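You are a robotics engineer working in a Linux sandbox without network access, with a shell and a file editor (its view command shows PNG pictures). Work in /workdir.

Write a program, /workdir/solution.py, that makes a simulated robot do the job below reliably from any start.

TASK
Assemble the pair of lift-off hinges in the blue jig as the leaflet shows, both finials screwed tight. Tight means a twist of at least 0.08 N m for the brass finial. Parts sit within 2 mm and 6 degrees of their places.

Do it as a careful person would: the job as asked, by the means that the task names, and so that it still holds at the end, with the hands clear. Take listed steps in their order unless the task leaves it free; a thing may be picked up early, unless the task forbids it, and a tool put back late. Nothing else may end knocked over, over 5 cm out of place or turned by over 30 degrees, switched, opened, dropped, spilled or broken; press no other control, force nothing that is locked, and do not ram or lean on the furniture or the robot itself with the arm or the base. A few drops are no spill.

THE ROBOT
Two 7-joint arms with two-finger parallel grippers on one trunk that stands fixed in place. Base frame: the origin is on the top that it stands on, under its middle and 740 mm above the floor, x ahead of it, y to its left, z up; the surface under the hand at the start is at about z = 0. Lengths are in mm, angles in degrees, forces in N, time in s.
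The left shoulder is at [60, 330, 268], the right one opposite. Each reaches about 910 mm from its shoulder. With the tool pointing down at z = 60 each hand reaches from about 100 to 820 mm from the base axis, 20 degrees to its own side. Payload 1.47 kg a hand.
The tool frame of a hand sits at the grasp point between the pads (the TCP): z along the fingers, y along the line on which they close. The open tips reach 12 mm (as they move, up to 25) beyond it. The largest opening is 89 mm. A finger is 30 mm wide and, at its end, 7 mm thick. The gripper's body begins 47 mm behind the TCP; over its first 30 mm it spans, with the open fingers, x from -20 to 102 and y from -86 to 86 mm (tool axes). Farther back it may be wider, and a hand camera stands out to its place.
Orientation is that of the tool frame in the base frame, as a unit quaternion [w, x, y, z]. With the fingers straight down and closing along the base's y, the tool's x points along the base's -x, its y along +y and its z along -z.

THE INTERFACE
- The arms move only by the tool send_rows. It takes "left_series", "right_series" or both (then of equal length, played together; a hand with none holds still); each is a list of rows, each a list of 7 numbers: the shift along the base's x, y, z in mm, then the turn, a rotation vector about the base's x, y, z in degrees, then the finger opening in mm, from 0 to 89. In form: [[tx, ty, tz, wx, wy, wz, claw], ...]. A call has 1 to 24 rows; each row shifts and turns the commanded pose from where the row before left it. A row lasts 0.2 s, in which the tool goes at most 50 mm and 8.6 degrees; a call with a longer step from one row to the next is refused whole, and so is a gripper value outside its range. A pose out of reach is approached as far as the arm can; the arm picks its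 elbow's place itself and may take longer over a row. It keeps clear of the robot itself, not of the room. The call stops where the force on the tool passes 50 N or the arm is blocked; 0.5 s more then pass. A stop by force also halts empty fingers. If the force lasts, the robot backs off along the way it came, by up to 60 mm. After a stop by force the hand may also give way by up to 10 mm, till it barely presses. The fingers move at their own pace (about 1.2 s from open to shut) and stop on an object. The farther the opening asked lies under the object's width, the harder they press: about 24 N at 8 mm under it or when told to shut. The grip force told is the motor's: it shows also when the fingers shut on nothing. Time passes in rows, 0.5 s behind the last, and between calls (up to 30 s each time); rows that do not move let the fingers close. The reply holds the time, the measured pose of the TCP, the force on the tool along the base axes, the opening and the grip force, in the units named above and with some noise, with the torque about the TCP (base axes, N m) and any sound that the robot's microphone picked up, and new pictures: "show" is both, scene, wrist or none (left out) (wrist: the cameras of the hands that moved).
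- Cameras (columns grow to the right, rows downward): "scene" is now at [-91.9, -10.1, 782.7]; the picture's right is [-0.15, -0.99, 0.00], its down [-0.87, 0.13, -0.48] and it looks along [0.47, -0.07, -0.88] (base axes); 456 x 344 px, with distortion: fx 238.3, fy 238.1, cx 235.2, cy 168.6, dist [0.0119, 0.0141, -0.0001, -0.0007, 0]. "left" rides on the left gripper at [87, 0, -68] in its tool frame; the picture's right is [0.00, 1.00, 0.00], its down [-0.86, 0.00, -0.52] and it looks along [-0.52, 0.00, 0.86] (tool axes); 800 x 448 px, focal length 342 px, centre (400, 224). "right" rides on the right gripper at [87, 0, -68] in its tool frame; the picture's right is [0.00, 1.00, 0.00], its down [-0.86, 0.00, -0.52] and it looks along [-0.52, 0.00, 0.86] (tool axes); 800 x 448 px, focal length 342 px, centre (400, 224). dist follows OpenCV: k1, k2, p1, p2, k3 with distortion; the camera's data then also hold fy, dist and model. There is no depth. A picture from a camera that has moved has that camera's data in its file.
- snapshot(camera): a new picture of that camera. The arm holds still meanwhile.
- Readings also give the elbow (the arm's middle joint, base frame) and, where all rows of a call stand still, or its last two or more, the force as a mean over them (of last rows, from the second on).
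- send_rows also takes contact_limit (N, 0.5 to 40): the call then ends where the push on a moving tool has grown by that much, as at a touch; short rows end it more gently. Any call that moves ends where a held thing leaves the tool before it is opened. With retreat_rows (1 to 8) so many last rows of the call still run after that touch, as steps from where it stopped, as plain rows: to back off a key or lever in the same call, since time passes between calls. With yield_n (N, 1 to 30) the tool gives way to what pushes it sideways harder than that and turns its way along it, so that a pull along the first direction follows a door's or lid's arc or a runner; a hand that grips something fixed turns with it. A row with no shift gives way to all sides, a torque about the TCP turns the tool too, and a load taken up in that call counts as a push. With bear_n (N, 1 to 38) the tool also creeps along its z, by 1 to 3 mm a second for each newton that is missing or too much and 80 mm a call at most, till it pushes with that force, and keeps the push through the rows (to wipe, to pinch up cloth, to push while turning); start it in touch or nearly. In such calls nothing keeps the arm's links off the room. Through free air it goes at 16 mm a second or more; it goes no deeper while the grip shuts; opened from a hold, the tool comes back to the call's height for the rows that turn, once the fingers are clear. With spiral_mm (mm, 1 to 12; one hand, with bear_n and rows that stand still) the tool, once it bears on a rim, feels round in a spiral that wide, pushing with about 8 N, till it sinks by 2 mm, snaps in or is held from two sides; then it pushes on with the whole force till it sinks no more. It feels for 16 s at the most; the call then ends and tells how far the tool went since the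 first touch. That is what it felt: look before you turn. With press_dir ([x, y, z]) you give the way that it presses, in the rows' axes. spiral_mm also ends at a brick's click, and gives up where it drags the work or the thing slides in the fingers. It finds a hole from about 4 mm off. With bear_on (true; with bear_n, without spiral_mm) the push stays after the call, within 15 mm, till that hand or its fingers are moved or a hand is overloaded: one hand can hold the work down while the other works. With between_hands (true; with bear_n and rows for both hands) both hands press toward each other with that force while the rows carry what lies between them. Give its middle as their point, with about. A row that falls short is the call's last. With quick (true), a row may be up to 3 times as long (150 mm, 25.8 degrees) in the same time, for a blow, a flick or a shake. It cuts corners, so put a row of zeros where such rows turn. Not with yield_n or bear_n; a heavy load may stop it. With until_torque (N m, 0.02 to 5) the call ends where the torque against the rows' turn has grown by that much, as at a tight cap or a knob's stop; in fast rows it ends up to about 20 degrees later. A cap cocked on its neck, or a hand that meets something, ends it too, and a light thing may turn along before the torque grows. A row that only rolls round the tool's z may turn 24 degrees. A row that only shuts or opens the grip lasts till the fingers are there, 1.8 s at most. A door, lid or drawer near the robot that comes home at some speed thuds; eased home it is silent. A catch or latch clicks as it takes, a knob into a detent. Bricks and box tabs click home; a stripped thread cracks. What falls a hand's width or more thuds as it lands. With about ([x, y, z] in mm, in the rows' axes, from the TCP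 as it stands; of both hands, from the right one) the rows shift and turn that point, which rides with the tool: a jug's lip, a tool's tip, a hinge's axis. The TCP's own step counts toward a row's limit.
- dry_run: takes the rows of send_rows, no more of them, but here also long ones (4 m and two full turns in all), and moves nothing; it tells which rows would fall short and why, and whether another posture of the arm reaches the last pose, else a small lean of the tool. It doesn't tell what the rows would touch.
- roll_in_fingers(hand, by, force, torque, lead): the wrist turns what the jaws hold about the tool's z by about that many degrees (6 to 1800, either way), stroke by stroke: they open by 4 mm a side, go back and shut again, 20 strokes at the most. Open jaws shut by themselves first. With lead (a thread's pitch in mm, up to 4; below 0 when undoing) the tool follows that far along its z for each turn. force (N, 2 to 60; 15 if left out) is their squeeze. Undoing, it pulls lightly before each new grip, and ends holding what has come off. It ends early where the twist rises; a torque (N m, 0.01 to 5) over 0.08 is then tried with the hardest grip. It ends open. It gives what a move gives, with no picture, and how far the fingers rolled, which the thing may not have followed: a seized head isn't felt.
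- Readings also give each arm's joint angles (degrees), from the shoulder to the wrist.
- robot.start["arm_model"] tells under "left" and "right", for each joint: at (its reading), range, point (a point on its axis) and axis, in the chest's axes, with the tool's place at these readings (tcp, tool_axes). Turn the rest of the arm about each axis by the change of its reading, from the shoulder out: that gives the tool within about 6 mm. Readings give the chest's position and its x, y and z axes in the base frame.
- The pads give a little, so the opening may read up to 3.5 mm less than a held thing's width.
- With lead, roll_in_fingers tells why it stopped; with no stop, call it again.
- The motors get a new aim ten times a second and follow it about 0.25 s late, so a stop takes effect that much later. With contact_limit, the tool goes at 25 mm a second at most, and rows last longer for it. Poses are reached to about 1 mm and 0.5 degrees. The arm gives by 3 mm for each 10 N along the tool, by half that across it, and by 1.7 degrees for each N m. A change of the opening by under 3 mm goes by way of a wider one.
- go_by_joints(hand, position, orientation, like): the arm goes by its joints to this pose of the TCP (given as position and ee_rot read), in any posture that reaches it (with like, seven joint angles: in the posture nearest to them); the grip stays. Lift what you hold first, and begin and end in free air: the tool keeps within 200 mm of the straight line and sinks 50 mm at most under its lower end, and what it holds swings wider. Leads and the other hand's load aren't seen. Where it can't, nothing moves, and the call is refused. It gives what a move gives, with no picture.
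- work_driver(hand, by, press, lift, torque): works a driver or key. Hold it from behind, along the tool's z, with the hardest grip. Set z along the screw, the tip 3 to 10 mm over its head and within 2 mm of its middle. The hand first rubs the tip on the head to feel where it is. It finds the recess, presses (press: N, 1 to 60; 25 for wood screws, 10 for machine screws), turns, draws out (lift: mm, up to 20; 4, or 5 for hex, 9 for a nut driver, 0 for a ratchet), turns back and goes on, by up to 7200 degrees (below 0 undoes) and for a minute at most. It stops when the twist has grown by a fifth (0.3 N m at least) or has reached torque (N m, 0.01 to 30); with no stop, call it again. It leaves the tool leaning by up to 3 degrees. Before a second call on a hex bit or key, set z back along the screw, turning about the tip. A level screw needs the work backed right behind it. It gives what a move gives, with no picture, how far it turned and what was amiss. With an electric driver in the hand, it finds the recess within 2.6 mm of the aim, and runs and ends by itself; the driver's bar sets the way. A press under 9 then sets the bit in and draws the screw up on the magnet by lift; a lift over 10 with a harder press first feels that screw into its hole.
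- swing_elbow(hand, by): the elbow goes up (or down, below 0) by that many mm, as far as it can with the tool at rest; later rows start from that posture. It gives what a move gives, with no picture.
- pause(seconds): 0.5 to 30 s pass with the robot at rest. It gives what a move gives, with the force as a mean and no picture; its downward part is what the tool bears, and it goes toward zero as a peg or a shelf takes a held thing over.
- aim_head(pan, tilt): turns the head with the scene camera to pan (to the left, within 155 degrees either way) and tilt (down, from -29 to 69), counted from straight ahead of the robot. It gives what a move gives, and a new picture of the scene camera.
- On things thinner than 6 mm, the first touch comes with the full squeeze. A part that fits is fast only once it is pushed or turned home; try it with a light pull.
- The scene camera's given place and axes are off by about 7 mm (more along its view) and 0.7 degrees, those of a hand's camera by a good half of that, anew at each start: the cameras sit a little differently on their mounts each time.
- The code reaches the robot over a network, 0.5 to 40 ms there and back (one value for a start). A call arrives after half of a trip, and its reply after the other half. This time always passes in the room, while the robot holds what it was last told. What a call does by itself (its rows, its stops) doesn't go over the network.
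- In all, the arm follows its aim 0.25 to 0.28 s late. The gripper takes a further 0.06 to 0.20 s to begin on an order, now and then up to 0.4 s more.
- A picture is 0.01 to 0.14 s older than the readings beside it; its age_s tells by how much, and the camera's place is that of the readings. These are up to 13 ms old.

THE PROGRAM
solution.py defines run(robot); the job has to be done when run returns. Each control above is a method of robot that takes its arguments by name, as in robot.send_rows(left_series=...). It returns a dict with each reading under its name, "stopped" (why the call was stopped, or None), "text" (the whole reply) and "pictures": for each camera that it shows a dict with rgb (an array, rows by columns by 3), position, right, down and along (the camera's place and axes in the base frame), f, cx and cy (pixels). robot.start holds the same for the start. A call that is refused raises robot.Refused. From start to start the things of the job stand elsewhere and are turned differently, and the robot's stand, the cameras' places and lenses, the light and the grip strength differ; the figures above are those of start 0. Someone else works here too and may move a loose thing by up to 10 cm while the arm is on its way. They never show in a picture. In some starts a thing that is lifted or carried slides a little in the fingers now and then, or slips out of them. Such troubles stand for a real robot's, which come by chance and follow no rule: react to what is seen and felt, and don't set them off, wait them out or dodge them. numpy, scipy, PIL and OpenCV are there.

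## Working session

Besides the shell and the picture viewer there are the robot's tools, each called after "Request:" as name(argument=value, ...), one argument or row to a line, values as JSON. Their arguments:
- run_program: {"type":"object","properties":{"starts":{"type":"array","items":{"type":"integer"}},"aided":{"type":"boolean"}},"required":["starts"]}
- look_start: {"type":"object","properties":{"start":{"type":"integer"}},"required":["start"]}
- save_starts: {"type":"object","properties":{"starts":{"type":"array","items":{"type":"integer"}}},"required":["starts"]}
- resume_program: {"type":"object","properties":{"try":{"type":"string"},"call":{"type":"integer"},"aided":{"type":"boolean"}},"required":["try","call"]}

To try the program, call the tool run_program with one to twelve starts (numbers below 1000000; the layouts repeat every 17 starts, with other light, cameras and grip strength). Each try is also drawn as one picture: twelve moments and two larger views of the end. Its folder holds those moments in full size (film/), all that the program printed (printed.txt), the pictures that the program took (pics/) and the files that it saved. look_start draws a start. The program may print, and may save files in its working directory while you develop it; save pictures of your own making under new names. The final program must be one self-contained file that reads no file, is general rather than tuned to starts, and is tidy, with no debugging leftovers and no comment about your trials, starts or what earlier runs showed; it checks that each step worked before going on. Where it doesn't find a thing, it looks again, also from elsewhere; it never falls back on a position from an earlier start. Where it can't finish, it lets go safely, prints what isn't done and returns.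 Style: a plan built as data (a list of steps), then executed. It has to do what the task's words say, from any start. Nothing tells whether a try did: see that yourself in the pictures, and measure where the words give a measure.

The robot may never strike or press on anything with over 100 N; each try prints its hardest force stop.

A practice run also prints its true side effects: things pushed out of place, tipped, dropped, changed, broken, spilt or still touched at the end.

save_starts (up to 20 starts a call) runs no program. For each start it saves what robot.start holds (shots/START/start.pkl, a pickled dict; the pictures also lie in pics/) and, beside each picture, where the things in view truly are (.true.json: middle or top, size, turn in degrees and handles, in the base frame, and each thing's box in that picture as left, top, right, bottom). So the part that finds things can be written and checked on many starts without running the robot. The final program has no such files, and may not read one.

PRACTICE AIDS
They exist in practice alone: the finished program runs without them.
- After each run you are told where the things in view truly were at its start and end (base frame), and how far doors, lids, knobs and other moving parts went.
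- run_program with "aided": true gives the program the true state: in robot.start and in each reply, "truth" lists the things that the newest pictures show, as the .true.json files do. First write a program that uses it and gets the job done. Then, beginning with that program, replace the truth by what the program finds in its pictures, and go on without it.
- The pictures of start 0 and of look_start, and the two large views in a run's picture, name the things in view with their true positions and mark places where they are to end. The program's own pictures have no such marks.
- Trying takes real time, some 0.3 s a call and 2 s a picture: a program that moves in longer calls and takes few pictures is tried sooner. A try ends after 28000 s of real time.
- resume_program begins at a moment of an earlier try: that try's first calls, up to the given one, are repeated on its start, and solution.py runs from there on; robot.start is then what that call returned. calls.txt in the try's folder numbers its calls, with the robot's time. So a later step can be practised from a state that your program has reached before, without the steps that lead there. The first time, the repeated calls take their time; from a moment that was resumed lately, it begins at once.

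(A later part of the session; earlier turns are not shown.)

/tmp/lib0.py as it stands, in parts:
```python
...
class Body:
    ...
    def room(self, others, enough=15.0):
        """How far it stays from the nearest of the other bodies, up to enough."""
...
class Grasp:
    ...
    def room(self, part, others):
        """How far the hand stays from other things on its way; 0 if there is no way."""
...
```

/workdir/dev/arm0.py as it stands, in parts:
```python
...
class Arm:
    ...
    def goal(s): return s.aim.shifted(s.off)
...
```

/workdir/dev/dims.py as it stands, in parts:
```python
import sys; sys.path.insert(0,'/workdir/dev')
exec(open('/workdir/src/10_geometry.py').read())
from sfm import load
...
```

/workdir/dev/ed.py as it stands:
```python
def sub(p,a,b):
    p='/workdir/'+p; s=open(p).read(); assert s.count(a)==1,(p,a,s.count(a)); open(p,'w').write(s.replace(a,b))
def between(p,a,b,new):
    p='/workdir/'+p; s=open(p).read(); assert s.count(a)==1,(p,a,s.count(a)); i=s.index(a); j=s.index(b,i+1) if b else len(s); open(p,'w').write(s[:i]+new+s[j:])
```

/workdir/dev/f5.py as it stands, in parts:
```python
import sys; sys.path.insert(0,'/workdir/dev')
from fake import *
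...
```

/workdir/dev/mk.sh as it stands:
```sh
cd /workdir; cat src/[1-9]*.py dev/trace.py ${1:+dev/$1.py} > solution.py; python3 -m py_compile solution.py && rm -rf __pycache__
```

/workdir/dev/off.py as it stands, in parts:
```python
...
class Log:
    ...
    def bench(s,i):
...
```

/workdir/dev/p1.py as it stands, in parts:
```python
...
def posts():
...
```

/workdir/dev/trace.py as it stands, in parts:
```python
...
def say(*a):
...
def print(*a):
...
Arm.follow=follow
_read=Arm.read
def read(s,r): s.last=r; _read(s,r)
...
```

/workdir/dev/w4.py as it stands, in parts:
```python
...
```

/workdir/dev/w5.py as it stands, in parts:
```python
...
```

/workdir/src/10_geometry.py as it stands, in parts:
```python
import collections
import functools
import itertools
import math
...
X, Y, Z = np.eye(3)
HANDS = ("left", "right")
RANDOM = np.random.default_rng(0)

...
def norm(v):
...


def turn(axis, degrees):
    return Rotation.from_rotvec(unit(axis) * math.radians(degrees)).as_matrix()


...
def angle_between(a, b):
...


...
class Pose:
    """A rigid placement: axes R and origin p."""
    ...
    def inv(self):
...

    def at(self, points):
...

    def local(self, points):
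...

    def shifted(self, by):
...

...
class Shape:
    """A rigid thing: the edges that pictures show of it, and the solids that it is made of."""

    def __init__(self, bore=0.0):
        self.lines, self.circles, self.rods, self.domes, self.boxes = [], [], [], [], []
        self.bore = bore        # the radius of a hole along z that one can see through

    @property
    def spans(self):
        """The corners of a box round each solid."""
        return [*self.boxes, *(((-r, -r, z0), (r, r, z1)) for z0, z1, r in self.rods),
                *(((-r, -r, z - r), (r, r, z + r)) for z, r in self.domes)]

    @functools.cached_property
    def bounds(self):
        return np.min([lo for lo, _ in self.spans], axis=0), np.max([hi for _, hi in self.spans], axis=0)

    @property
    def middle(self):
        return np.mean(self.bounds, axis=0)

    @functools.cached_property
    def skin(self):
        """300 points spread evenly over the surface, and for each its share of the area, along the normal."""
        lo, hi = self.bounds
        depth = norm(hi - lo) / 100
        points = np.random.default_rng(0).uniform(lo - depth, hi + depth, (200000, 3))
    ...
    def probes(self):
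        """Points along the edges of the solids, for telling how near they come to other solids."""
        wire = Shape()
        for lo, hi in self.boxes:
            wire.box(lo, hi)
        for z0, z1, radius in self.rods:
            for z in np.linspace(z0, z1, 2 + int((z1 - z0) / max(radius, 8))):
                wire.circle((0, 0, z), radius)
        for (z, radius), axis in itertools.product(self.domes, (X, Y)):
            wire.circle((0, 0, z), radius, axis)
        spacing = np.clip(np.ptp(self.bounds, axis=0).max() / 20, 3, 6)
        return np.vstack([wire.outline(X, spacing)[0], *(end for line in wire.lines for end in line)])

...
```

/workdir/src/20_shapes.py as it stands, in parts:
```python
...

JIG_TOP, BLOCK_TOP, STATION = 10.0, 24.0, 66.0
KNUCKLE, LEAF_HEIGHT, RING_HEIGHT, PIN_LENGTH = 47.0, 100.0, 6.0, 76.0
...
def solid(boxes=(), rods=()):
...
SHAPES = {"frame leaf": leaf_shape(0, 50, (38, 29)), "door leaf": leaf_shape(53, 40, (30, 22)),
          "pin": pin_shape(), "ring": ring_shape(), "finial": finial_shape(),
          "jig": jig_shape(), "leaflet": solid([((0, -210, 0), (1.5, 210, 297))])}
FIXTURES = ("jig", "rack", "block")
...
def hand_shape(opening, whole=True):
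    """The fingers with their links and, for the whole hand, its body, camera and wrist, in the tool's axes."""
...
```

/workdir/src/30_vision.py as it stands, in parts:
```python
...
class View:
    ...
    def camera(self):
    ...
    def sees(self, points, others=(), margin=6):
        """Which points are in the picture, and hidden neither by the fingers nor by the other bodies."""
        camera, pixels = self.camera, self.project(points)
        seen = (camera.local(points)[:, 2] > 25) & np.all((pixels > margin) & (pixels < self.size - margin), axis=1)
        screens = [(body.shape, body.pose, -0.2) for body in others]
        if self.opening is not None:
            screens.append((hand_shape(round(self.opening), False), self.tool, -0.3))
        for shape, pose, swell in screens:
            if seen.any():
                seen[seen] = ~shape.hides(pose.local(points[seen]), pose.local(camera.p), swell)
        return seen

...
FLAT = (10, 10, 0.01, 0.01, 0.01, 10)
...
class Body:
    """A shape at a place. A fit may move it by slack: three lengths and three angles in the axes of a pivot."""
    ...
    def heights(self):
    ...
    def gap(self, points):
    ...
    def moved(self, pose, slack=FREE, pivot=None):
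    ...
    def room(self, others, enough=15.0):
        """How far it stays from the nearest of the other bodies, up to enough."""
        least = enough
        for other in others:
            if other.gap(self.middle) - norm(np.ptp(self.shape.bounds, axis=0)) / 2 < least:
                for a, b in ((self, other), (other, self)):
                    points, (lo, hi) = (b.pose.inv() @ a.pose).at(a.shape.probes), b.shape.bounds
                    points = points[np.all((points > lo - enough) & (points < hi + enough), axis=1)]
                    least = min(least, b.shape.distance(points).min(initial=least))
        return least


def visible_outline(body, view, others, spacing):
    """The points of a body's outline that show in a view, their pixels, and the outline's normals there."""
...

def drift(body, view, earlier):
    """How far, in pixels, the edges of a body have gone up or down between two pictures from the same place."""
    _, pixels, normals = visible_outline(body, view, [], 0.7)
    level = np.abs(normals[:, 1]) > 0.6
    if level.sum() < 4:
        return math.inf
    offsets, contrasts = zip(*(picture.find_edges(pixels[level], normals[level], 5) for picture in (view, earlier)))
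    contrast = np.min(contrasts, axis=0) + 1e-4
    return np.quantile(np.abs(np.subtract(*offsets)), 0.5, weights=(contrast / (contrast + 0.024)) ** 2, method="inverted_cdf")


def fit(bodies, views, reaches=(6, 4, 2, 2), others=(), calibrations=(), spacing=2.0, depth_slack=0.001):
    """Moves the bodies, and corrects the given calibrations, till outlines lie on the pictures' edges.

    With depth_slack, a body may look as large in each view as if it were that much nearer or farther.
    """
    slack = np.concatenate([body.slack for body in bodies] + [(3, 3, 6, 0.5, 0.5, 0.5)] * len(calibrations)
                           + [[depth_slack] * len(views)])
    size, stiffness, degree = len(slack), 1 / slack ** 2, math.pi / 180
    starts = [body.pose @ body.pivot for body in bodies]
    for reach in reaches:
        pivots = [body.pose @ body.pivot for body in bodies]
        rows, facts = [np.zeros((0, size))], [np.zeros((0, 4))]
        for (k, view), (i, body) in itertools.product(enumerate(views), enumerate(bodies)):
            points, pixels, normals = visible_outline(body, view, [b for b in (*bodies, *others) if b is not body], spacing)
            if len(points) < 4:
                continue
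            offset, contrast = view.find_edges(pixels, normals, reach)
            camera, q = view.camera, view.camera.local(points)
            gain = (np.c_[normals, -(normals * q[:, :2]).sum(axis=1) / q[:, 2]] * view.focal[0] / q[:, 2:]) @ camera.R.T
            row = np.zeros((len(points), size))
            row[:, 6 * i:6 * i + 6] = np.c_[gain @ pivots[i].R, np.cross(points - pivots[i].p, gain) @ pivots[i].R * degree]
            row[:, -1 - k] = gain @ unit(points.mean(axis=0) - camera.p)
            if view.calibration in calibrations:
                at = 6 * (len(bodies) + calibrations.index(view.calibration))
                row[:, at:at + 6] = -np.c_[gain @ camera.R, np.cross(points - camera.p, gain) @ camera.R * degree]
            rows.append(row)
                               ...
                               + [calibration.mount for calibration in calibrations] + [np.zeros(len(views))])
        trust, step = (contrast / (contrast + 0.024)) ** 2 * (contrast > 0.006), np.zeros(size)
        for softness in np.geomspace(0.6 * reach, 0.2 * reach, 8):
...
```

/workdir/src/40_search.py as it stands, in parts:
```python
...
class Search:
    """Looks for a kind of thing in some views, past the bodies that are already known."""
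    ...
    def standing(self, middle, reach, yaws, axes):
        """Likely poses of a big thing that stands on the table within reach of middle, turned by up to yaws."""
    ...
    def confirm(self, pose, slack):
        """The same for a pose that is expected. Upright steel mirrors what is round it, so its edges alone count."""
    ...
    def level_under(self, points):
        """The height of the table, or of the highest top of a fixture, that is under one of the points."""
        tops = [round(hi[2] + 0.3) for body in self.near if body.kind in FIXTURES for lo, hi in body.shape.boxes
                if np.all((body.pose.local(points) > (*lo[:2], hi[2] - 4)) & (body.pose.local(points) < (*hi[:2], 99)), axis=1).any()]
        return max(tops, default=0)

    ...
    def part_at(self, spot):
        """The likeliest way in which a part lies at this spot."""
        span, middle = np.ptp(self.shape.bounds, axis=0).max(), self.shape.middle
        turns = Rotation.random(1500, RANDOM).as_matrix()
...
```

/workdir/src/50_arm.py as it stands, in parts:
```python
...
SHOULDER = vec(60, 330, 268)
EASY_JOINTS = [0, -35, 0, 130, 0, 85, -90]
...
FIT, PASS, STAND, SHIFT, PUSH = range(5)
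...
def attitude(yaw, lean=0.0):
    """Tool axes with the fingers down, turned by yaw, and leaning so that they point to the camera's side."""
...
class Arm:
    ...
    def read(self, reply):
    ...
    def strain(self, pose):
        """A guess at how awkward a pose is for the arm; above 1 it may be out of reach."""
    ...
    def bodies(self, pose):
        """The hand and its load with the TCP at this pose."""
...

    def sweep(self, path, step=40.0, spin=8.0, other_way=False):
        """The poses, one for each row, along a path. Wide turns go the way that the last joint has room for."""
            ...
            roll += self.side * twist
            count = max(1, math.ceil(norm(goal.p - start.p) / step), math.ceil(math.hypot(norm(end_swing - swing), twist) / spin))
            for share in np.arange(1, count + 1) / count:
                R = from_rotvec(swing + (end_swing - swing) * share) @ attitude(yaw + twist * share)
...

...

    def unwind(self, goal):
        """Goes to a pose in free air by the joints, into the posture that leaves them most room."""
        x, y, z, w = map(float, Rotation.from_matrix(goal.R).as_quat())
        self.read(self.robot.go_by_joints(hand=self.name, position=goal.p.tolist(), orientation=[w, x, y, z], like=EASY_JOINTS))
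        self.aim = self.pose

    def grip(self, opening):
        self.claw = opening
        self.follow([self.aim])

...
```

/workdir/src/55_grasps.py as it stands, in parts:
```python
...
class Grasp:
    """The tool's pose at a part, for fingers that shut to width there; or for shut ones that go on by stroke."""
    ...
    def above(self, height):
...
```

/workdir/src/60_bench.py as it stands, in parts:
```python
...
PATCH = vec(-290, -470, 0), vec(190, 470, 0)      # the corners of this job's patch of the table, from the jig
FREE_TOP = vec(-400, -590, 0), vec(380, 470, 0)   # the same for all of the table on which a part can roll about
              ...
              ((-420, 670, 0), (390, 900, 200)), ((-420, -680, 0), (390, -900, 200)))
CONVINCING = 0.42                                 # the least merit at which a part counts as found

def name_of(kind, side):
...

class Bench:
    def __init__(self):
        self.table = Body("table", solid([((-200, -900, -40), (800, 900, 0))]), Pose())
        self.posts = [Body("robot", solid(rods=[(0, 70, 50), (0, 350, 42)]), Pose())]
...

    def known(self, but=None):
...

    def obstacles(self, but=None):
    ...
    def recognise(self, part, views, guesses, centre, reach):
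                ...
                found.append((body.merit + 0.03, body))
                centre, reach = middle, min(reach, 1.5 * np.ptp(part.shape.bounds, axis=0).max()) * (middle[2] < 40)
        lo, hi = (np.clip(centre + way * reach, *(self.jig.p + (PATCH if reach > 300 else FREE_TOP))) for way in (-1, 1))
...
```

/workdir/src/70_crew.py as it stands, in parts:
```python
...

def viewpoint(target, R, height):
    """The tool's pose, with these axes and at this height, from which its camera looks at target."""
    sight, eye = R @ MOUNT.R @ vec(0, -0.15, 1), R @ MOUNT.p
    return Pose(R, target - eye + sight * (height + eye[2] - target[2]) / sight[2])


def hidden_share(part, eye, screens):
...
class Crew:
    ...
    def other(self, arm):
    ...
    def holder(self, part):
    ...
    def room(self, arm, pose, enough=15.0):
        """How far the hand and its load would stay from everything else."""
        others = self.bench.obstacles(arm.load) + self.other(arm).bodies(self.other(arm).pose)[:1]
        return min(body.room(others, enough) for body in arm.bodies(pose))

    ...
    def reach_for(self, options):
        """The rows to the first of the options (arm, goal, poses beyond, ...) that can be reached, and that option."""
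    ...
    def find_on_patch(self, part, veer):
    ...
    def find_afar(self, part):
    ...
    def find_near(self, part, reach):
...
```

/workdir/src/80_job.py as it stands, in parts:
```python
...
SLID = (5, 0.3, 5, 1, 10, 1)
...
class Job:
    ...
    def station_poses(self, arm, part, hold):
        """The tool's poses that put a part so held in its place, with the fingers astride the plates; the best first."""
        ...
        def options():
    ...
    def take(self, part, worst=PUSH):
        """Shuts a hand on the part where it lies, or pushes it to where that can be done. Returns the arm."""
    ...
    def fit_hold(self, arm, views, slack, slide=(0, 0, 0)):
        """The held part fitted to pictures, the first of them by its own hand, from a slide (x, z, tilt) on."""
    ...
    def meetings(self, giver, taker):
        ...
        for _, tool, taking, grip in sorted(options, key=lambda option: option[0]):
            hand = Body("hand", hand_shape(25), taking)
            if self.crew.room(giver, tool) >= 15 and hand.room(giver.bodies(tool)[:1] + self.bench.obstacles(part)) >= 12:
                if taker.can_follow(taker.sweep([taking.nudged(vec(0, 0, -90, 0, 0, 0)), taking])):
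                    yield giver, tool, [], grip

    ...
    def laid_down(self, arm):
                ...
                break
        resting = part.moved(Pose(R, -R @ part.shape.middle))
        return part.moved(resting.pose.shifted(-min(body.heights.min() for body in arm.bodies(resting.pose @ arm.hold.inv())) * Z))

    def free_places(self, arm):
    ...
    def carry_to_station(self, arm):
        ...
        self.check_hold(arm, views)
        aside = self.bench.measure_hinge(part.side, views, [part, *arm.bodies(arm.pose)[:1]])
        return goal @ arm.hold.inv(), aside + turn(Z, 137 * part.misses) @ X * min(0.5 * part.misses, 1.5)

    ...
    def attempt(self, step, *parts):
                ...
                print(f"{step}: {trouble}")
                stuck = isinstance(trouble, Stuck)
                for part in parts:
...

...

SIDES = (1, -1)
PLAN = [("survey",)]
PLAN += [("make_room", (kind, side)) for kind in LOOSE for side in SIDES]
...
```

```bash
cd /workdir && cat > /tmp/e.py <<'E'
import sys; sys.path.insert(0,'/workdir/dev')
from ed import *
sub('src/50_arm.py','''            count = max(1, math.ceil(norm(goal.p - start.p) / step), math.ceil(math.hypot(norm(end_swing - swing), twist) / spin))
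''','''            count = math.ceil(max(1, norm(goal.p - start.p) / step, (norm(end_swing - swing) + abs(twist)) / spin))
''')
sub('src/50_arm.py','step=40.0, spin=8.0,','step=40.0, spin=8.4,')
between('src/50_arm.py','    def unwind','    def grip','''    def unwind(self, goal):
        """Goes to a pose in free air by the joints, if it can, into the posture that leaves them most room."""
        x, y, z, w = map(float, Rotation.from_matrix(goal.R).as_quat())
        with contextlib.suppress(self.robot.Refused):
            self.read(self.robot.go_by_joints(hand=self.name, position=goal.p.tolist(), orientation=[w, x, y, z],
                                              like=EASY_JOINTS))
            self.aim = self.pose

''')
sub('src/10_geometry.py','import collections\n','import collections\nimport contextlib\n')
sub('src/80_job.py','stuck = isinstance(trouble, Stuck)','stuck = isinstance(trouble, (Stuck, self.robot.Refused))')
sub('dev/trace.py','_read=Arm.read','''_watch=Arm.watch_load
def watch(s,*a,**k):
    w,st,hw=s.opening,s.stopped,s.hold_width
    try: _watch(s,*a,**k)
    except Trouble: say(f'   lost: opening {w} of {hw} {(st or "")[:90]}'); raise
Arm.watch_load=watch
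_read=Arm.read''')
E
python3 /tmp/e.py; cat > dev/lint.py <<'E'
import ast,re,glob,collections
src=''.join(open(f).read() for f in sorted(glob.glob('/workdir/src/[1-9]*.py'))); T=ast.parse(src)
words=collections.Counter(re.findall(r'[A-Za-z_]\w*',src))
defs=set()
for n in ast.walk(T):
    if isinstance(n,(ast.FunctionDef,ast.ClassDef)): defs.add(n.name)
    if isinstance(n,ast.Attribute) and isinstance(n.ctx,ast.Store): defs.add(n.attr)
    if isinstance(n,ast.alias): defs.add(n.asname or n.name)
    if isinstance(n,ast.FunctionDef):
        st={x.id for x in ast.walk(n) if isinstance(x,ast.Name) and isinstance(x.ctx,ast.Store)}|{a.arg for a in n.args.args}
        ld={x.id for x in ast.walk(n) if isinstance(x,ast.Name) and isinstance(x.ctx,ast.Load)}
        if st-ld-{'_','self'}: print('unused local',n.name,st-ld-{'_','self'})
for n in T.body:
    if isinstance(n,ast.Assign): defs|={x.id for t in n.targets for x in ast.walk(t) if isinstance(x,ast.Name)}
print('unused',[d for d in defs if words[d]<2 and not d.startswith('__')])
import builtins
names={x.id for x in ast.walk(T) if isinstance(x,ast.Name) and isinstance(x.ctx,ast.Store)}|defs|{a.arg for n in ast.walk(T) if isinstance(n,(ast.FunctionDef,ast.Lambda)) for a in [*n.args.args,*filter(None,[n.args.vararg,n.args.kwarg])]}|{n.name for n in ast.walk(T) if isinstance(n,ast.ExceptHandler)}
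print('undefined',{x.id for x in ast.walk(T) if isinstance(x,ast.Name)}-names-set(dir(builtins)))
E
python3 dev/lint.py; awk 'length>120{n[FILENAME]++} END{for(f in n) print f,n[f]}' src/*.py | sort
```

```text
unused local spots {'count'}
unused ['run', 'JIG_TOP']
undefined set()
src/20_shapes.py 1
src/30_vision.py 4
src/40_search.py 3
src/50_arm.py 2
src/55_grasps.py 8
src/60_bench.py 10
src/70_crew.py 9
src/80_job.py 11
```

```bash
cd /workdir && awk 'length>120{print FILENAME":"FNR":"$0}' src/*.py | sed 's/^src\///'
```

```text
20_shapes.py:23:        slotted_blocks(shape, side, 9, 28, [(18.3, 23.8), (118.2, 123.6)], [(25.5, 55.8), (76.2, 116.5)], [(57.5, 74.5)])
30_vision.py:183:    return np.quantile(np.abs(np.subtract(*offsets)), 0.5, weights=(contrast / (contrast + 0.024)) ** 2, method="inverted_cdf")
30_vision.py:199:            points, pixels, normals = visible_outline(body, view, [b for b in (*bodies, *others) if b is not body], spacing)
30_vision.py:206:            row[:, 6 * i:6 * i + 6] = np.c_[gain @ pivots[i].R, np.cross(points - pivots[i].p, gain) @ pivots[i].R * degree]
30_vision.py:225:    hit = np.clip(contrast / 0.02 - 0.25, 0, 1) * np.exp(-0.5 * (offset - rows @ step) ** 2 / (0.5 + (0.22 * scale) ** 2))
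40_search.py:27:        plan = cv2.morphologyEx((agreed.max(axis=2) > 0.45).astype(np.uint8), cv2.MORPH_CLOSE, np.ones((3, 3), np.uint8))
40_search.py:47:        """Improves the best of these poses by random steps; spread is their first size along and about the base's axes."""
40_search.py:85:                if np.all((body.pose.local(points) > (*lo[:2], hi[2] - 4)) & (body.pose.local(points) < (*hi[:2], 99)), axis=1).any()]
50_arm.py:36:        self.load, self.hold, self.use = None, None, None    # what it holds, how it lies in the tool's axes, and what for
50_arm.py:37:        self.hold_width, self.hold_view = None, None         # the opening and its own picture, from when the hold was known
55_grasps.py:32:        self.use, self.tool, self.part_pose, self.width, self.cost, self.stroke = use, tool, part_pose, width, cost, stroke
55_grasps.py:43:        along = [down[0].moved(self.above(1).shifted(share * self.stroke)) for share in np.linspace(0, 1, 7) if self.use == PUSH]
55_grasps.py:69:    """The tool's pose in the axes of a part that it holds for assembly; with spin 0 the camera is on a leaf's knuckle side."""
55_grasps.py:124:    return [grasp for pose in poses for family in (grasps_from_above, grasps_across) for grasp in family(part.kind, pose)]
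55_grasps.py:153:        self.hands = [(grasp.tool, grasp.above(2).at(hand_points(round(grasp.opening)))) for grasp in plain[::len(plain) // 8 + 1]]
55_grasps.py:168:        plain = [np.clip(5 - self.room(move.at(points)), 0, 12) / 3 + min(self.strain(move @ tool), 4) for tool, points in self.hands]
55_grasps.py:172:        """The costs and shifts of pushes that leave the part easier to take. Things beside its way may turn it aside."""
55_grasps.py:215:        return Grasp(PUSH, tool, self.part.pose, 0, cost, 0, shift + 4 * way), min(*rooms, 3 * before.min() - 6, -1 - 2 * after.min())
60_bench.py:16:KEEP_CLEAR = (((390, -700, 0), (490, 700, 500)), ((-420, 470, 0), (390, 900, 45)),      # the wall, and the neighbours' things
60_bench.py:39:        angles = [angle_between(self.pose.R[:, i], self.goal.R[:, i]) for i in ((0, 2) if "leaf" in self.kind else (2,))]
60_bench.py:40:        return norm(shift[:2]), shift[2], min(angles[0], 180 - angles[0]) if self.kind in ("pin", "ring") else max(angles)
60_bench.py:47:        self.posts += [Body("robot", solid(rods=[(0, 14, 65), (0, 330, 51)]), Pose(None, (60, side * 330, 0))) for side in (1, -1)]
60_bench.py:88:            bodies = [Body(kind, shape, whole.pose @ Pose(None, place), np.divide(FLAT, 5)) for kind, shape, place in layout]
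60_bench.py:90:            return np.mean([body.support for body in bodies]), bodies, [calibration.mount for calibration in calibrations]
60_bench.py:92:        rough = Search("jig", views, self.posts).standing(self.jig.at(SHAPES["jig"].middle), (40, 40), 10, self.jig.R)[0]
60_bench.py:121:        """Fits what is assembled at a station, where it has a little play. Returns how far its top part stands aside."""
60_bench.py:127:        shown = [body.pose.p - part.goal.p for part, body in zip(stack, bodies) if body.support > 0.45 and part.kind != "ring"]
60_bench.py:148:        lo, hi = (np.clip(centre + way * reach, *(self.jig.p + (PATCH if reach > 300 else FREE_TOP))) for way in (-1, 1))
70_crew.py:9:OUTSKIRTS = ((300, 330, 0), (300, -300, 0), (300, -500, 0), (0, -520, 0), (-280, -500, 0), (-300, -140, 0), (-300, 140, 0),
70_crew.py:52:            return self.room(arm, pose, 10) >= min(10, *(room - 1 + 0.05 * norm(pose.p - near.p) for near, room in tight))
70_crew.py:72:        place = Pose(attitude(arm.side * 90), (280, arm.side * np.clip(430 + arm.side * self.bench.jig.p[1], 380, 520), 320))
70_crew.py:105:                pose = viewpoint(self.bench.jig.at((x, y * arm.side, 10)), attitude((yaw - veer) * arm.side, lean), height)
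70_crew.py:129:            rows, _ = self.reach_for((arm, pose, []) for _, pose, _ in sorted(options, key=rank) if self.room(arm, pose) >= 15)
70_crew.py:137:        screens = [body for body in self.bench.known(part) if body.gap(part.middle) < 120] + holder.bodies(holder.pose)[:1]
70_crew.py:139:        for bearing, slope, roll, distance in itertools.product(range(0, 360, 20), (45, 60), range(0, 360, 45), (140, 180)):
70_crew.py:145:                cost += 3 * hidden_share(part, eye, screens) + (sight @ own_sight) ** 2 - 0.6 * abs(sight @ holder.pose.R[:, 1])
70_crew.py:159:        part.sure = self.find_near(part, 130) or self.find_on_patch(part, 0) or self.find_afar(part) or self.find_on_patch(part, 25)
80_job.py:30:        """The tool's poses that put a part so held in its place, with the fingers astride the plates; the best first."""
80_job.py:137:                best = max(best, self.fit_hold(arm, views, SLID, slide), key=lambda body: body.support + 0.02 * (body is best))
80_job.py:163:            if self.crew.room(giver, tool) >= 15 and hand.room(giver.bodies(tool)[:1] + self.bench.obstacles(part)) >= 12:
80_job.py:210:        return part.moved(resting.pose.shifted(-min(body.heights.min() for body in arm.bodies(resting.pose @ arm.hold.inv())) * Z))
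80_job.py:219:        spare = np.min([body.gap(spots + 10 * Z) for body in others], axis=0) - np.ptp(part.shape.bounds, axis=0).max() / 2
80_job.py:268:        """Brings the part over its place. Returns the tool's pose that would put it there, and how far aside the hinge is."""
80_job.py:270:        tools = [tool for tool in self.station_poses(arm, part, arm.hold) if arm.bodies(tool.shifted(Z))[0].room(others) > 0.5]
80_job.py:271:        rows, (_, _, (tool,)) = self.crew.reach_for((arm, tool.shifted((part.entry + 30) * Z), [tool]) for tool in tools)
80_job.py:313:            seen = Search(part.kind, views, self.bench.known(part), part.middle).confirm(goal, (0.3, 0.3, 3, 0.1, 0.1, 1))
80_job.py:395:        return part.room(hinges + [other for other in bench.parts.values() if other is not part]) < 8 or max(rooms, default=0) < 3
80_job.py:447:            print("Not done:", ", ".join(" ".join([step, *(name_of(*key) for key in keys)]) for step, *keys in PLAN[number:]))
```

```bash
cd /workdir && cp -r src /tmp/src_030 && cat > /tmp/e.py <<'E'
import sys; sys.path.insert(0,'/workdir/dev')
from ed import *
f='src/10_geometry.py'
sub(f,'''    @functools.cached_property
    def skin(self):''','''    @functools.cached_property
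    def length(self):
        return np.ptp(self.bounds, axis=0).max()

    @functools.cached_property
    def skin(self):''')
sub(f,'np.clip(np.ptp(self.bounds, axis=0).max() / 20, 3, 6)','np.clip(self.length / 20, 3, 6)')
sub(f,'import collections\n','''"""Assembles the pair of lift-off hinges in their jig.

Every thing is found by fitting its shape to the pictures of the hands' cameras. PLAN, at the end, lists the steps;
each one checks its result, and is tried anew from what is then seen if something went wrong.
"""
import collections
''')
f='src/20_shapes.py'
sub(f,'JIG_TOP, BLOCK_TOP, STATION = 10.0, 24.0, 66.0','BLOCK_TOP, STATION = 24.0, 66.0')
sub(f,'''[(18.3, 23.8), (118.2, 123.6)], [(25.5, 55.8), (76.2, 116.5)], [(57.5, 74.5)])''','''[(18.3, 23.8), (118.2, 123.6)],
                       [(25.5, 55.8), (76.2, 116.5)], [(57.5, 74.5)])''')
f='src/30_vision.py'
sub(f,'''    return np.quantile(np.abs(np.subtract(*offsets)), 0.5, weights=(contrast / (contrast + 0.024)) ** 2, method="inverted_cdf")
''','''    return np.quantile(np.abs(np.subtract(*offsets)), 0.5, weights=edge_weight(contrast), method="inverted_cdf")
''')
sub(f,'''def drift(''','''def edge_weight(contrast):
    return (contrast / (contrast + 0.024)) ** 2


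def drift(''')
sub(f,'trust, step = (contrast / (contrast + 0.024)) ** 2 * (contrast > 0.006), np.zeros(size)','trust, step = edge_weight(contrast) * (contrast > 0.006), np.zeros(size)')
sub(f,'''            points, pixels, normals = visible_outline(body, view, [b for b in (*bodies, *others) if b is not body], spacing)
''','''            screens = [other for other in (*bodies, *others) if other is not body]
            points, pixels, normals = visible_outline(body, view, screens, spacing)
''')
sub(f,'''            row[:, 6 * i:6 * i + 6] = np.c_[gain @ pivots[i].R, np.cross(points - pivots[i].p, gain) @ pivots[i].R * degree]
''','''            row[:, 6 * i:6 * i + 6] = response(points, gain, pivots[i])
''')
sub(f,'''-np.c_[gain @ camera.R, np.cross(points - camera.p, gain) @ camera.R * degree]''','-response(points, gain, camera)')
sub(f,'size, stiffness, degree = len(slack), 1 / slack ** 2, math.pi / 180','size, stiffness = len(slack), 1 / slack ** 2')
sub(f,'''def fit(bodies''','''def response(points, gain, pivot):
    """How the edges at these points move for each length and angle in a pivot's axes; gain is that for a shift."""
    return np.c_[gain @ pivot.R, np.radians(np.cross(points - pivot.p, gain) @ pivot.R)]


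def fit(bodies''')
sub(f,'''    hit = np.clip(contrast / 0.02 - 0.25, 0, 1) * np.exp(-0.5 * (offset - rows @ step) ** 2 / (0.5 + (0.22 * scale) ** 2))
''','''    nearness = np.exp(-0.5 * (offset - rows @ step) ** 2 / (0.5 + (0.22 * scale) ** 2))
    hit = np.clip(contrast / 0.02 - 0.25, 0, 1) * nearness
''')
f='src/40_search.py'
sub(f,'''        plan = cv2.morphologyEx((agreed.max(axis=2) > 0.45).astype(np.uint8), cv2.MORPH_CLOSE, np.ones((3, 3), np.uint8))
        count, labels, stats, _ = cv2.connectedComponentsWithStats(plan)
''','''        plan = (agreed.max(axis=2) > 0.45).astype(np.uint8)
        plan = cv2.morphologyEx(plan, cv2.MORPH_CLOSE, np.ones((3, 3), np.uint8))
        _, labels, stats, _ = cv2.connectedComponentsWithStats(plan)
''')
sub(f,"spread is their first size along and about the base's axes.","spread is their first size, in the base's axes.")
between(f,'''        tops = [round(hi[2]''','''        return max(tops''','''        tops = [round(hi[2] + 0.3) for body in self.near if body.kind in FIXTURES for lo, hi in body.shape.boxes
                if inside(body.pose.local(points), (*lo[:2], hi[2] - 4), (*hi[:2], math.inf)).any()]
''')
sub(f,'span, middle = np.ptp(self.shape.bounds, axis=0).max(), self.shape.middle','span, middle = self.shape.length, self.shape.middle')
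sub('src/10_geometry.py','''def turn(axis''','''def inside(points, lo, hi):
    return np.all((points > lo) & (points < hi), axis=1)


def turn(axis''')
sub('src/30_vision.py','np.all((pixels > margin) & (pixels < self.size - margin), axis=1)','inside(pixels, margin, self.size - margin)')
sub('src/30_vision.py','np.all((points > lo - enough) & (points < hi + enough), axis=1)','inside(points, lo - enough, hi + enough)')
f='src/50_arm.py'
sub(f,'''None    # what it holds, how it lies in the tool's axes, and what for''','''None    # what it holds, its pose in the tool's axes, and what for''')
sub(f,'''# the opening and its own picture, from when the hold was known''','''# the opening and the picture when the hold was known''')
f='src/55_grasps.py'
sub(f,'''        self.use, self.tool, self.part_pose, self.width, self.cost, self.stroke = use, tool, part_pose, width, cost, stroke
        self.hold = tool.inv() @ part_pose
''','''        self.use, self.width, self.cost, self.stroke = use, width, cost, stroke
        self.tool, self.part_pose, self.hold = tool, part_pose, tool.inv() @ part_pose
''')
sub(f,'''        along = [down[0].moved(self.above(1).shifted(share * self.stroke)) for share in np.linspace(0, 1, 7) if self.use == PUSH]
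''','''        along = [down[0].moved(self.above(1).shifted(share * self.stroke))
                 for share in np.linspace(0, 1, 7) if self.use == PUSH]
''')
sub(f,"in the axes of a part that it holds for assembly; with spin 0 the camera is on a leaf's knuckle side.","in the axes of a part held for assembly; with spin 0 the camera is on a leaf's knuckle side.")
sub(f,'''    return [grasp for pose in poses for family in (grasps_from_above, grasps_across) for grasp in family(part.kind, pose)]
''','''    families = (grasps_from_above, grasps_across)
    return [grasp for pose in poses for family in families for grasp in family(part.kind, pose)]
''')
sub(f,'''round(grasp.opening)))) for grasp in plain[::len(plain) // 8 + 1]]''','''round(grasp.opening))))
                      for grasp in plain[::len(plain) // 8 + 1]]''')
sub(f,'''min(self.strain(move @ tool), 4) for tool, points in self.hands]''','''min(self.strain(move @ tool), 4)
                 for tool, points in self.hands]''')
sub(f,"The costs and shifts of pushes that leave the part easier to take. Things beside its way may turn it aside.","The costs and shifts of pushes that leave the part easier to take. Things by its way may turn it aside.")
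sub(f,'''        return Grasp(PUSH, tool, self.part.pose, 0, cost, 0, shift + 4 * way), min(*rooms, 3 * before.min() - 6, -1 - 2 * after.min())
''','''        margin = min(*rooms, 3 * before.min() - 6, -1 - 2 * after.min())
        return Grasp(PUSH, tool, self.part.pose, 0, cost, 0, shift + 4 * way), margin
''')
f='src/60_bench.py'
between(f,'KEEP_CLEAR = (((390','CONVINCING =','''KEEP_CLEAR = (((390, -700, 0), (490, 700, 500)),                                      # the wall
              ((-420, 470, 0), (390, 900, 45)), ((-420, 670, 0), (390, 900, 200)),    # the neighbours' things
              ((-420, -680, 0), (390, -900, 200)))
''')
between(f,'''        angles = [angle_between(self.pose.R''','''

class Bench''','''        yaw, _, tilt = map(angle_between, self.pose.R.T, self.goal.R.T)
        if self.kind in ("pin", "ring"):
            tilt = min(tilt, 180 - tilt)
        return norm(shift[:2]), shift[2], max(tilt, yaw) if "leaf" in self.kind else tilt
''')
sub(f,'''        self.posts += [Body("robot", solid(rods=[(0, 14, 65), (0, 330, 51)]), Pose(None, (60, side * 330, 0))) for side in (1, -1)]
''','''        for side in SIDES:
            self.posts.append(Body("robot", solid(rods=[(0, 14, 65), (0, 330, 51)]), Pose(None, SHOULDER * (1, side, 0))))
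''')
sub(f,'''            bodies = [Body(kind, shape, whole.pose @ Pose(None, place), np.divide(FLAT, 5)) for kind, shape, place in layout]
''','''            bodies = [Body(kind, shape, whole.pose @ Pose(None, place), np.divide(FLAT, 5))
                      for kind, shape, place in layout]
''')
sub(f,'''            return np.mean([body.support for body in bodies]), bodies, [calibration.mount for calibration in calibrations]
''','''            support = np.mean([body.support for body in bodies])
            return support, bodies, [calibration.mount for calibration in calibrations]
''')
sub(f,'''        rough = Search("jig", views, self.posts).standing(self.jig.at(SHAPES["jig"].middle), (40, 40), 10, self.jig.R)[0]
''','''        search = Search("jig", views, self.posts)
        rough = search.standing(self.jig.at(search.shape.middle), (40, 40), 10, self.jig.R)[0]
''')
sub(f,"Fits what is assembled at a station, where it has a little play. Returns how far its top part stands aside.","Fits what is assembled at a station, where it has a little play. Returns how far its top stands aside.")
sub(f,'''in zip(stack, bodies) if body.support > 0.45 and''','''in zip(stack, bodies)
                 if body.support > 0.45 and''')
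sub(f,'''        lo, hi = (np.clip(centre + way * reach, *(self.jig.p + (PATCH if reach > 300 else FREE_TOP))) for way in (-1, 1))
''','''        corners = self.jig.p + (PATCH if reach > 300 else FREE_TOP)
        lo, hi = np.clip(centre - reach, *corners), np.clip(centre + reach, *corners)
''')
sub(f,'1.5 * np.ptp(part.shape.bounds, axis=0).max()','1.5 * part.shape.length')
f='src/70_crew.py'
between(f,'OUTSKIRTS = (','\n\n\ndef viewpoint','''OUTSKIRTS = ((300, 330, 0), (300, -300, 0), (300, -500, 0), (0, -520, 0), (-280, -500, 0),
             (-300, -140, 0), (-300, 140, 0), (-280, 430, 0), (30, 420, 0), (110, 0, 0))''')
sub(f,'''            return self.room(arm, pose, 10) >= min(10, *(room - 1 + 0.05 * norm(pose.p - near.p) for near, room in tight))
''','''            margin = min(10, *(room - 1 + 0.05 * norm(pose.p - near.p) for near, room in tight))
            return self.room(arm, pose, 10) >= margin
''')
sub(f,'''        place = Pose(attitude(arm.side * 90), (280, arm.side * np.clip(430 + arm.side * self.bench.jig.p[1], 380, 520), 320))
''','''        outward = np.clip(430 + arm.side * self.bench.jig.p[1], 380, 520)
        place = Pose(attitude(arm.side * 90), (280, arm.side * outward, 320))
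''')
sub(f,'''                pose = viewpoint(self.bench.jig.at((x, y * arm.side, 10)), attitude((yaw - veer) * arm.side, lean), height)
''','''                target = self.bench.jig.at((x, y * arm.side, 10))
                pose = viewpoint(target, attitude((yaw - veer) * arm.side, lean), height)
''')
sub(f,'''            rows, _ = self.reach_for((arm, pose, []) for _, pose, _ in sorted(options, key=rank) if self.room(arm, pose) >= 15)
''','''            options.sort(key=rank)
            rows, _ = self.reach_for((arm, pose, []) for _, pose, _ in options if self.room(arm, pose) >= 15)
''')
sub(f,'''        screens = [body for body in self.bench.known(part) if body.gap(part.middle) < 120] + holder.bodies(holder.pose)[:1]
''','''        screens = [holder.hand, *(body for body in self.bench.known(part) if body.gap(part.middle) < 120)]
''')
sub(f,'''        for bearing, slope, roll, distance in itertools.product(range(0, 360, 20), (45, 60), range(0, 360, 45), (140, 180)):
''','''        stances = itertools.product(range(0, 360, 20), (45, 60), range(0, 360, 45), (140, 180))
        for bearing, slope, roll, distance in stances:
''')
sub(f,'''                cost += 3 * hidden_share(part, eye, screens) + (sight @ own_sight) ** 2 - 0.6 * abs(sight @ holder.pose.R[:, 1])
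''','''                cost += 3 * hidden_share(part, eye, screens)
                cost += (sight @ own_sight) ** 2 - 0.6 * abs(sight @ holder.pose.R[:, 1])
''')
sub(f,'''        part.sure = self.find_near(part, 130) or self.find_on_patch(part, 0) or self.find_afar(part) or self.find_on_patch(part, 25)
''','''        part.sure = (self.find_near(part, 130) or self.find_on_patch(part, 0)
                     or self.find_afar(part) or self.find_on_patch(part, 25))
''')
sub(f,'self.bench.obstacles(arm.load) + self.other(arm).bodies(self.other(arm).pose)[:1]','[*self.bench.obstacles(arm.load), self.other(arm).hand]')
sub('src/50_arm.py','''    def sweep(''','''    @property
    def hand(self):
        return self.bodies(self.pose)[0]

    def sweep(''')
f='src/80_job.py'
sub(f,"The tool's poses that put a part so held in its place, with the fingers astride the plates; the best first.","The tool's poses that put a part so held in its place, the fingers astride the plates; the best first.")
sub(f,'''                best = max(best, self.fit_hold(arm, views, SLID, slide), key=lambda body: body.support + 0.02 * (body is best))
''','''                body = self.fit_hold(arm, views, SLID, slide)
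                if body.support > best.support + 0.02:
                    best = body
''')
sub(f,'''            hand = Body("hand", hand_shape(25), taking)
            if self.crew.room(giver, tool) >= 15 and hand.room(giver.bodies(tool)[:1] + self.bench.obstacles(part)) >= 12:
''','''            hand, others = Body("hand", hand_shape(25), taking), [giver.hand.moved(tool), *self.bench.obstacles(part)]
            if self.crew.room(giver, tool) >= 15 and hand.room(others) >= 12:
''')
sub(f,'''        resting = part.moved(Pose(R, -R @ part.shape.middle))
        return part.moved(resting.pose.shifted(-min(body.heights.min() for body in arm.bodies(resting.pose @ arm.hold.inv())) * Z))
''','''        pose = Pose(R, -R @ part.shape.middle)
        lowest = min(body.heights.min() for body in arm.bodies(pose @ arm.hold.inv()))
        return part.moved(pose.shifted(-lowest * Z))
''')
sub(f,'np.ptp(part.shape.bounds, axis=0).max() / 2','part.shape.length / 2')
sub(f,"Brings the part over its place. Returns the tool's pose that would put it there, and how far aside the hinge is.","Brings the part over its place. Returns the tool's pose that would put it there, and the hinge's offset.")
sub(f,'''        tools = [tool for tool in self.station_poses(arm, part, arm.hold) if arm.bodies(tool.shifted(Z))[0].room(others) > 0.5]
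        rows, (_, _, (tool,)) = self.crew.reach_for((arm, tool.shifted((part.entry + 30) * Z), [tool]) for tool in tools)
''','''        rows, (_, _, (tool,)) = self.crew.reach_for((arm, tool.shifted((part.entry + 30) * Z), [tool])
                                                    for tool in self.station_poses(arm, part, arm.hold)
                                                    if arm.hand.moved(tool.shifted(Z)).room(others) > 0.5)
''')
sub(f,'[part, *arm.bodies(arm.pose)[:1]]','[part, arm.hand]')
sub(f,'''            seen = Search(part.kind, views, self.bench.known(part), part.middle).confirm(goal, (0.3, 0.3, 3, 0.1, 0.1, 1))
''','''            search = Search(part.kind, views, self.bench.known(part), part.middle)
            seen = search.confirm(goal, (0.3, 0.3, 3, 0.1, 0.1, 1))
''')
sub(f,'''        return part.room(hinges + [other for other in bench.parts.values() if other is not part]) < 8 or max(rooms, default=0) < 3
''','''        neighbours = hinges + [other for other in bench.parts.values() if other is not part]
        return part.room(neighbours) < 8 or max(rooms, default=0) < 3
''')
sub(f,'''            print("Not done:", ", ".join(" ".join([step, *(name_of(*key) for key in keys)]) for step, *keys in PLAN[number:]))
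''','''            left_over = (" ".join([step, *(name_of(*key) for key in keys)]) for step, *keys in PLAN[number:])
            print("Not done:", ", ".join(left_over))
''')
sub(f,'SIDES = (1, -1)\n','')
sub('src/10_geometry.py','HANDS = ("left", "right")\n','HANDS, SIDES = ("left", "right"), (1, -1)\n')
E
python3 /tmp/e.py; sed -i 's/for side in (1, -1)/for side in SIDES/' src/*.py; python3 dev/lint.py; awk 'length>120{print FILENAME":"FNR":"$0}' src/*.py; grep -n "^PLAN" -B3 src/80_job.py | head
```

```text
unused ['run']
undefined set()
src/60_bench.py:51:            self.posts.append(Body("robot", solid(rods=[(0, 14, 65), (0, 330, 51)]), Pose(None, SHOULDER * (1, side, 0))))
439-            self.crew.park(arm)
440-
441-
442:PLAN = [("survey",)]
443:PLAN += [("make_room", (kind, side)) for kind in LOOSE for side in SIDES]
444:PLAN += [("seat", (kind, side)) for kind in ("frame leaf", "pin", "ring", "door leaf") for side in SIDES]
445:PLAN += [(step, ("finial", side)) for step in ("screw", "check") for side in SIDES]
```

```bash
cd /workdir && python3 - <<'E'
import sys; sys.path.insert(0,'/workdir/dev')
from ed import *
sub('src/60_bench.py','''        for side in SIDES:
            self.posts.append(Body("robot", solid(rods=[(0, 14, 65), (0, 330, 51)]), Pose(None, SHOULDER * (1, side, 0))))
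''','''        self.posts += [Body("robot", solid(rods=[(0, 14, 65), (0, 330, 51)]), Pose(None, SHOULDER * (1, side, 0)))
                       for side in SIDES]
''')
E
cd dev && OMP_NUM_THREADS=1 python3 w5.py | tail -8 && OMP_NUM_THREADS=1 python3 w4.py 029_start59 | head -3; cd ..; sh dev/mk.sh; wc -l solution.py
```

```text
   12.3 left use 3 lean 0 room 8.0 end room 15.0 route True
   12.3 left use 3 lean 0 room 8.0 end room 15.0 route True
   12.3 left use 3 lean 1 room 8.0 end room 15.0 route True
   12.3 left use 3 lean 0 room 8.0 end room 15.0 route True
finial mid [ 0.   0.  20.1] tilt 126.0 az -16 sup 0.00 merit 0.00 [[ 0.57 -0.27  0.78]
 [-0.16 -0.96 -0.22]
 [ 0.81 -0.   -0.59]]
[448.1 311.9  27.2] r[133.1 -56.3  67.8]
59 [6, 3, 1] true tilt 0 | +1 sup 0.74 mer 0.71 m*c 0.218 | -1 sup 0.66 mer 0.64 m*c 0.188
59 [6, 3, 1] true tilt 0 | +1 sup 0.74 mer 0.71 m*c 0.219 | -1 sup 0.66 mer 0.64 m*c 0.190
59 [82, 80, 81] true tilt 180 | +1 sup 0.60 mer 0.58 m*c 0.844 | -1 sup 0.68 mer 0.66 m*c 0.977
2042 solution.pyTraceback (most recent call last):
  File "/workdir/dev/w4.py", line 17, in <module>
    print(run[-2:],V,'true tilt',tr[0]['tilt'],*[f"| {r.pose.R[2,2]:+.0f} sup {r.support:.2f} mer {r.merit:.2f} m*c {r.merit*r.cover:.3f}" for r in R],flush=True)
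    ~~~~~^^^^^^^^^^^^^^^^^^^^^^^^^^^^^^^^^^^^^^^^^^^^^^^^^^^^^^^^^^^^^^^^^^^^^^^^^^^^^^^^^^^^^^^^^^^^^^^^^^^^^^^^^^^^^^^^^^^^^^^^^^^^^^^^^^^^^^^^^^^^^^^^^^^^^^^^^
BrokenPipeError: [Errno 32] Broken pipe
Exception ignored on flushing sys.stdout:
BrokenPipeError: [Errno 32] Broken pipe
```

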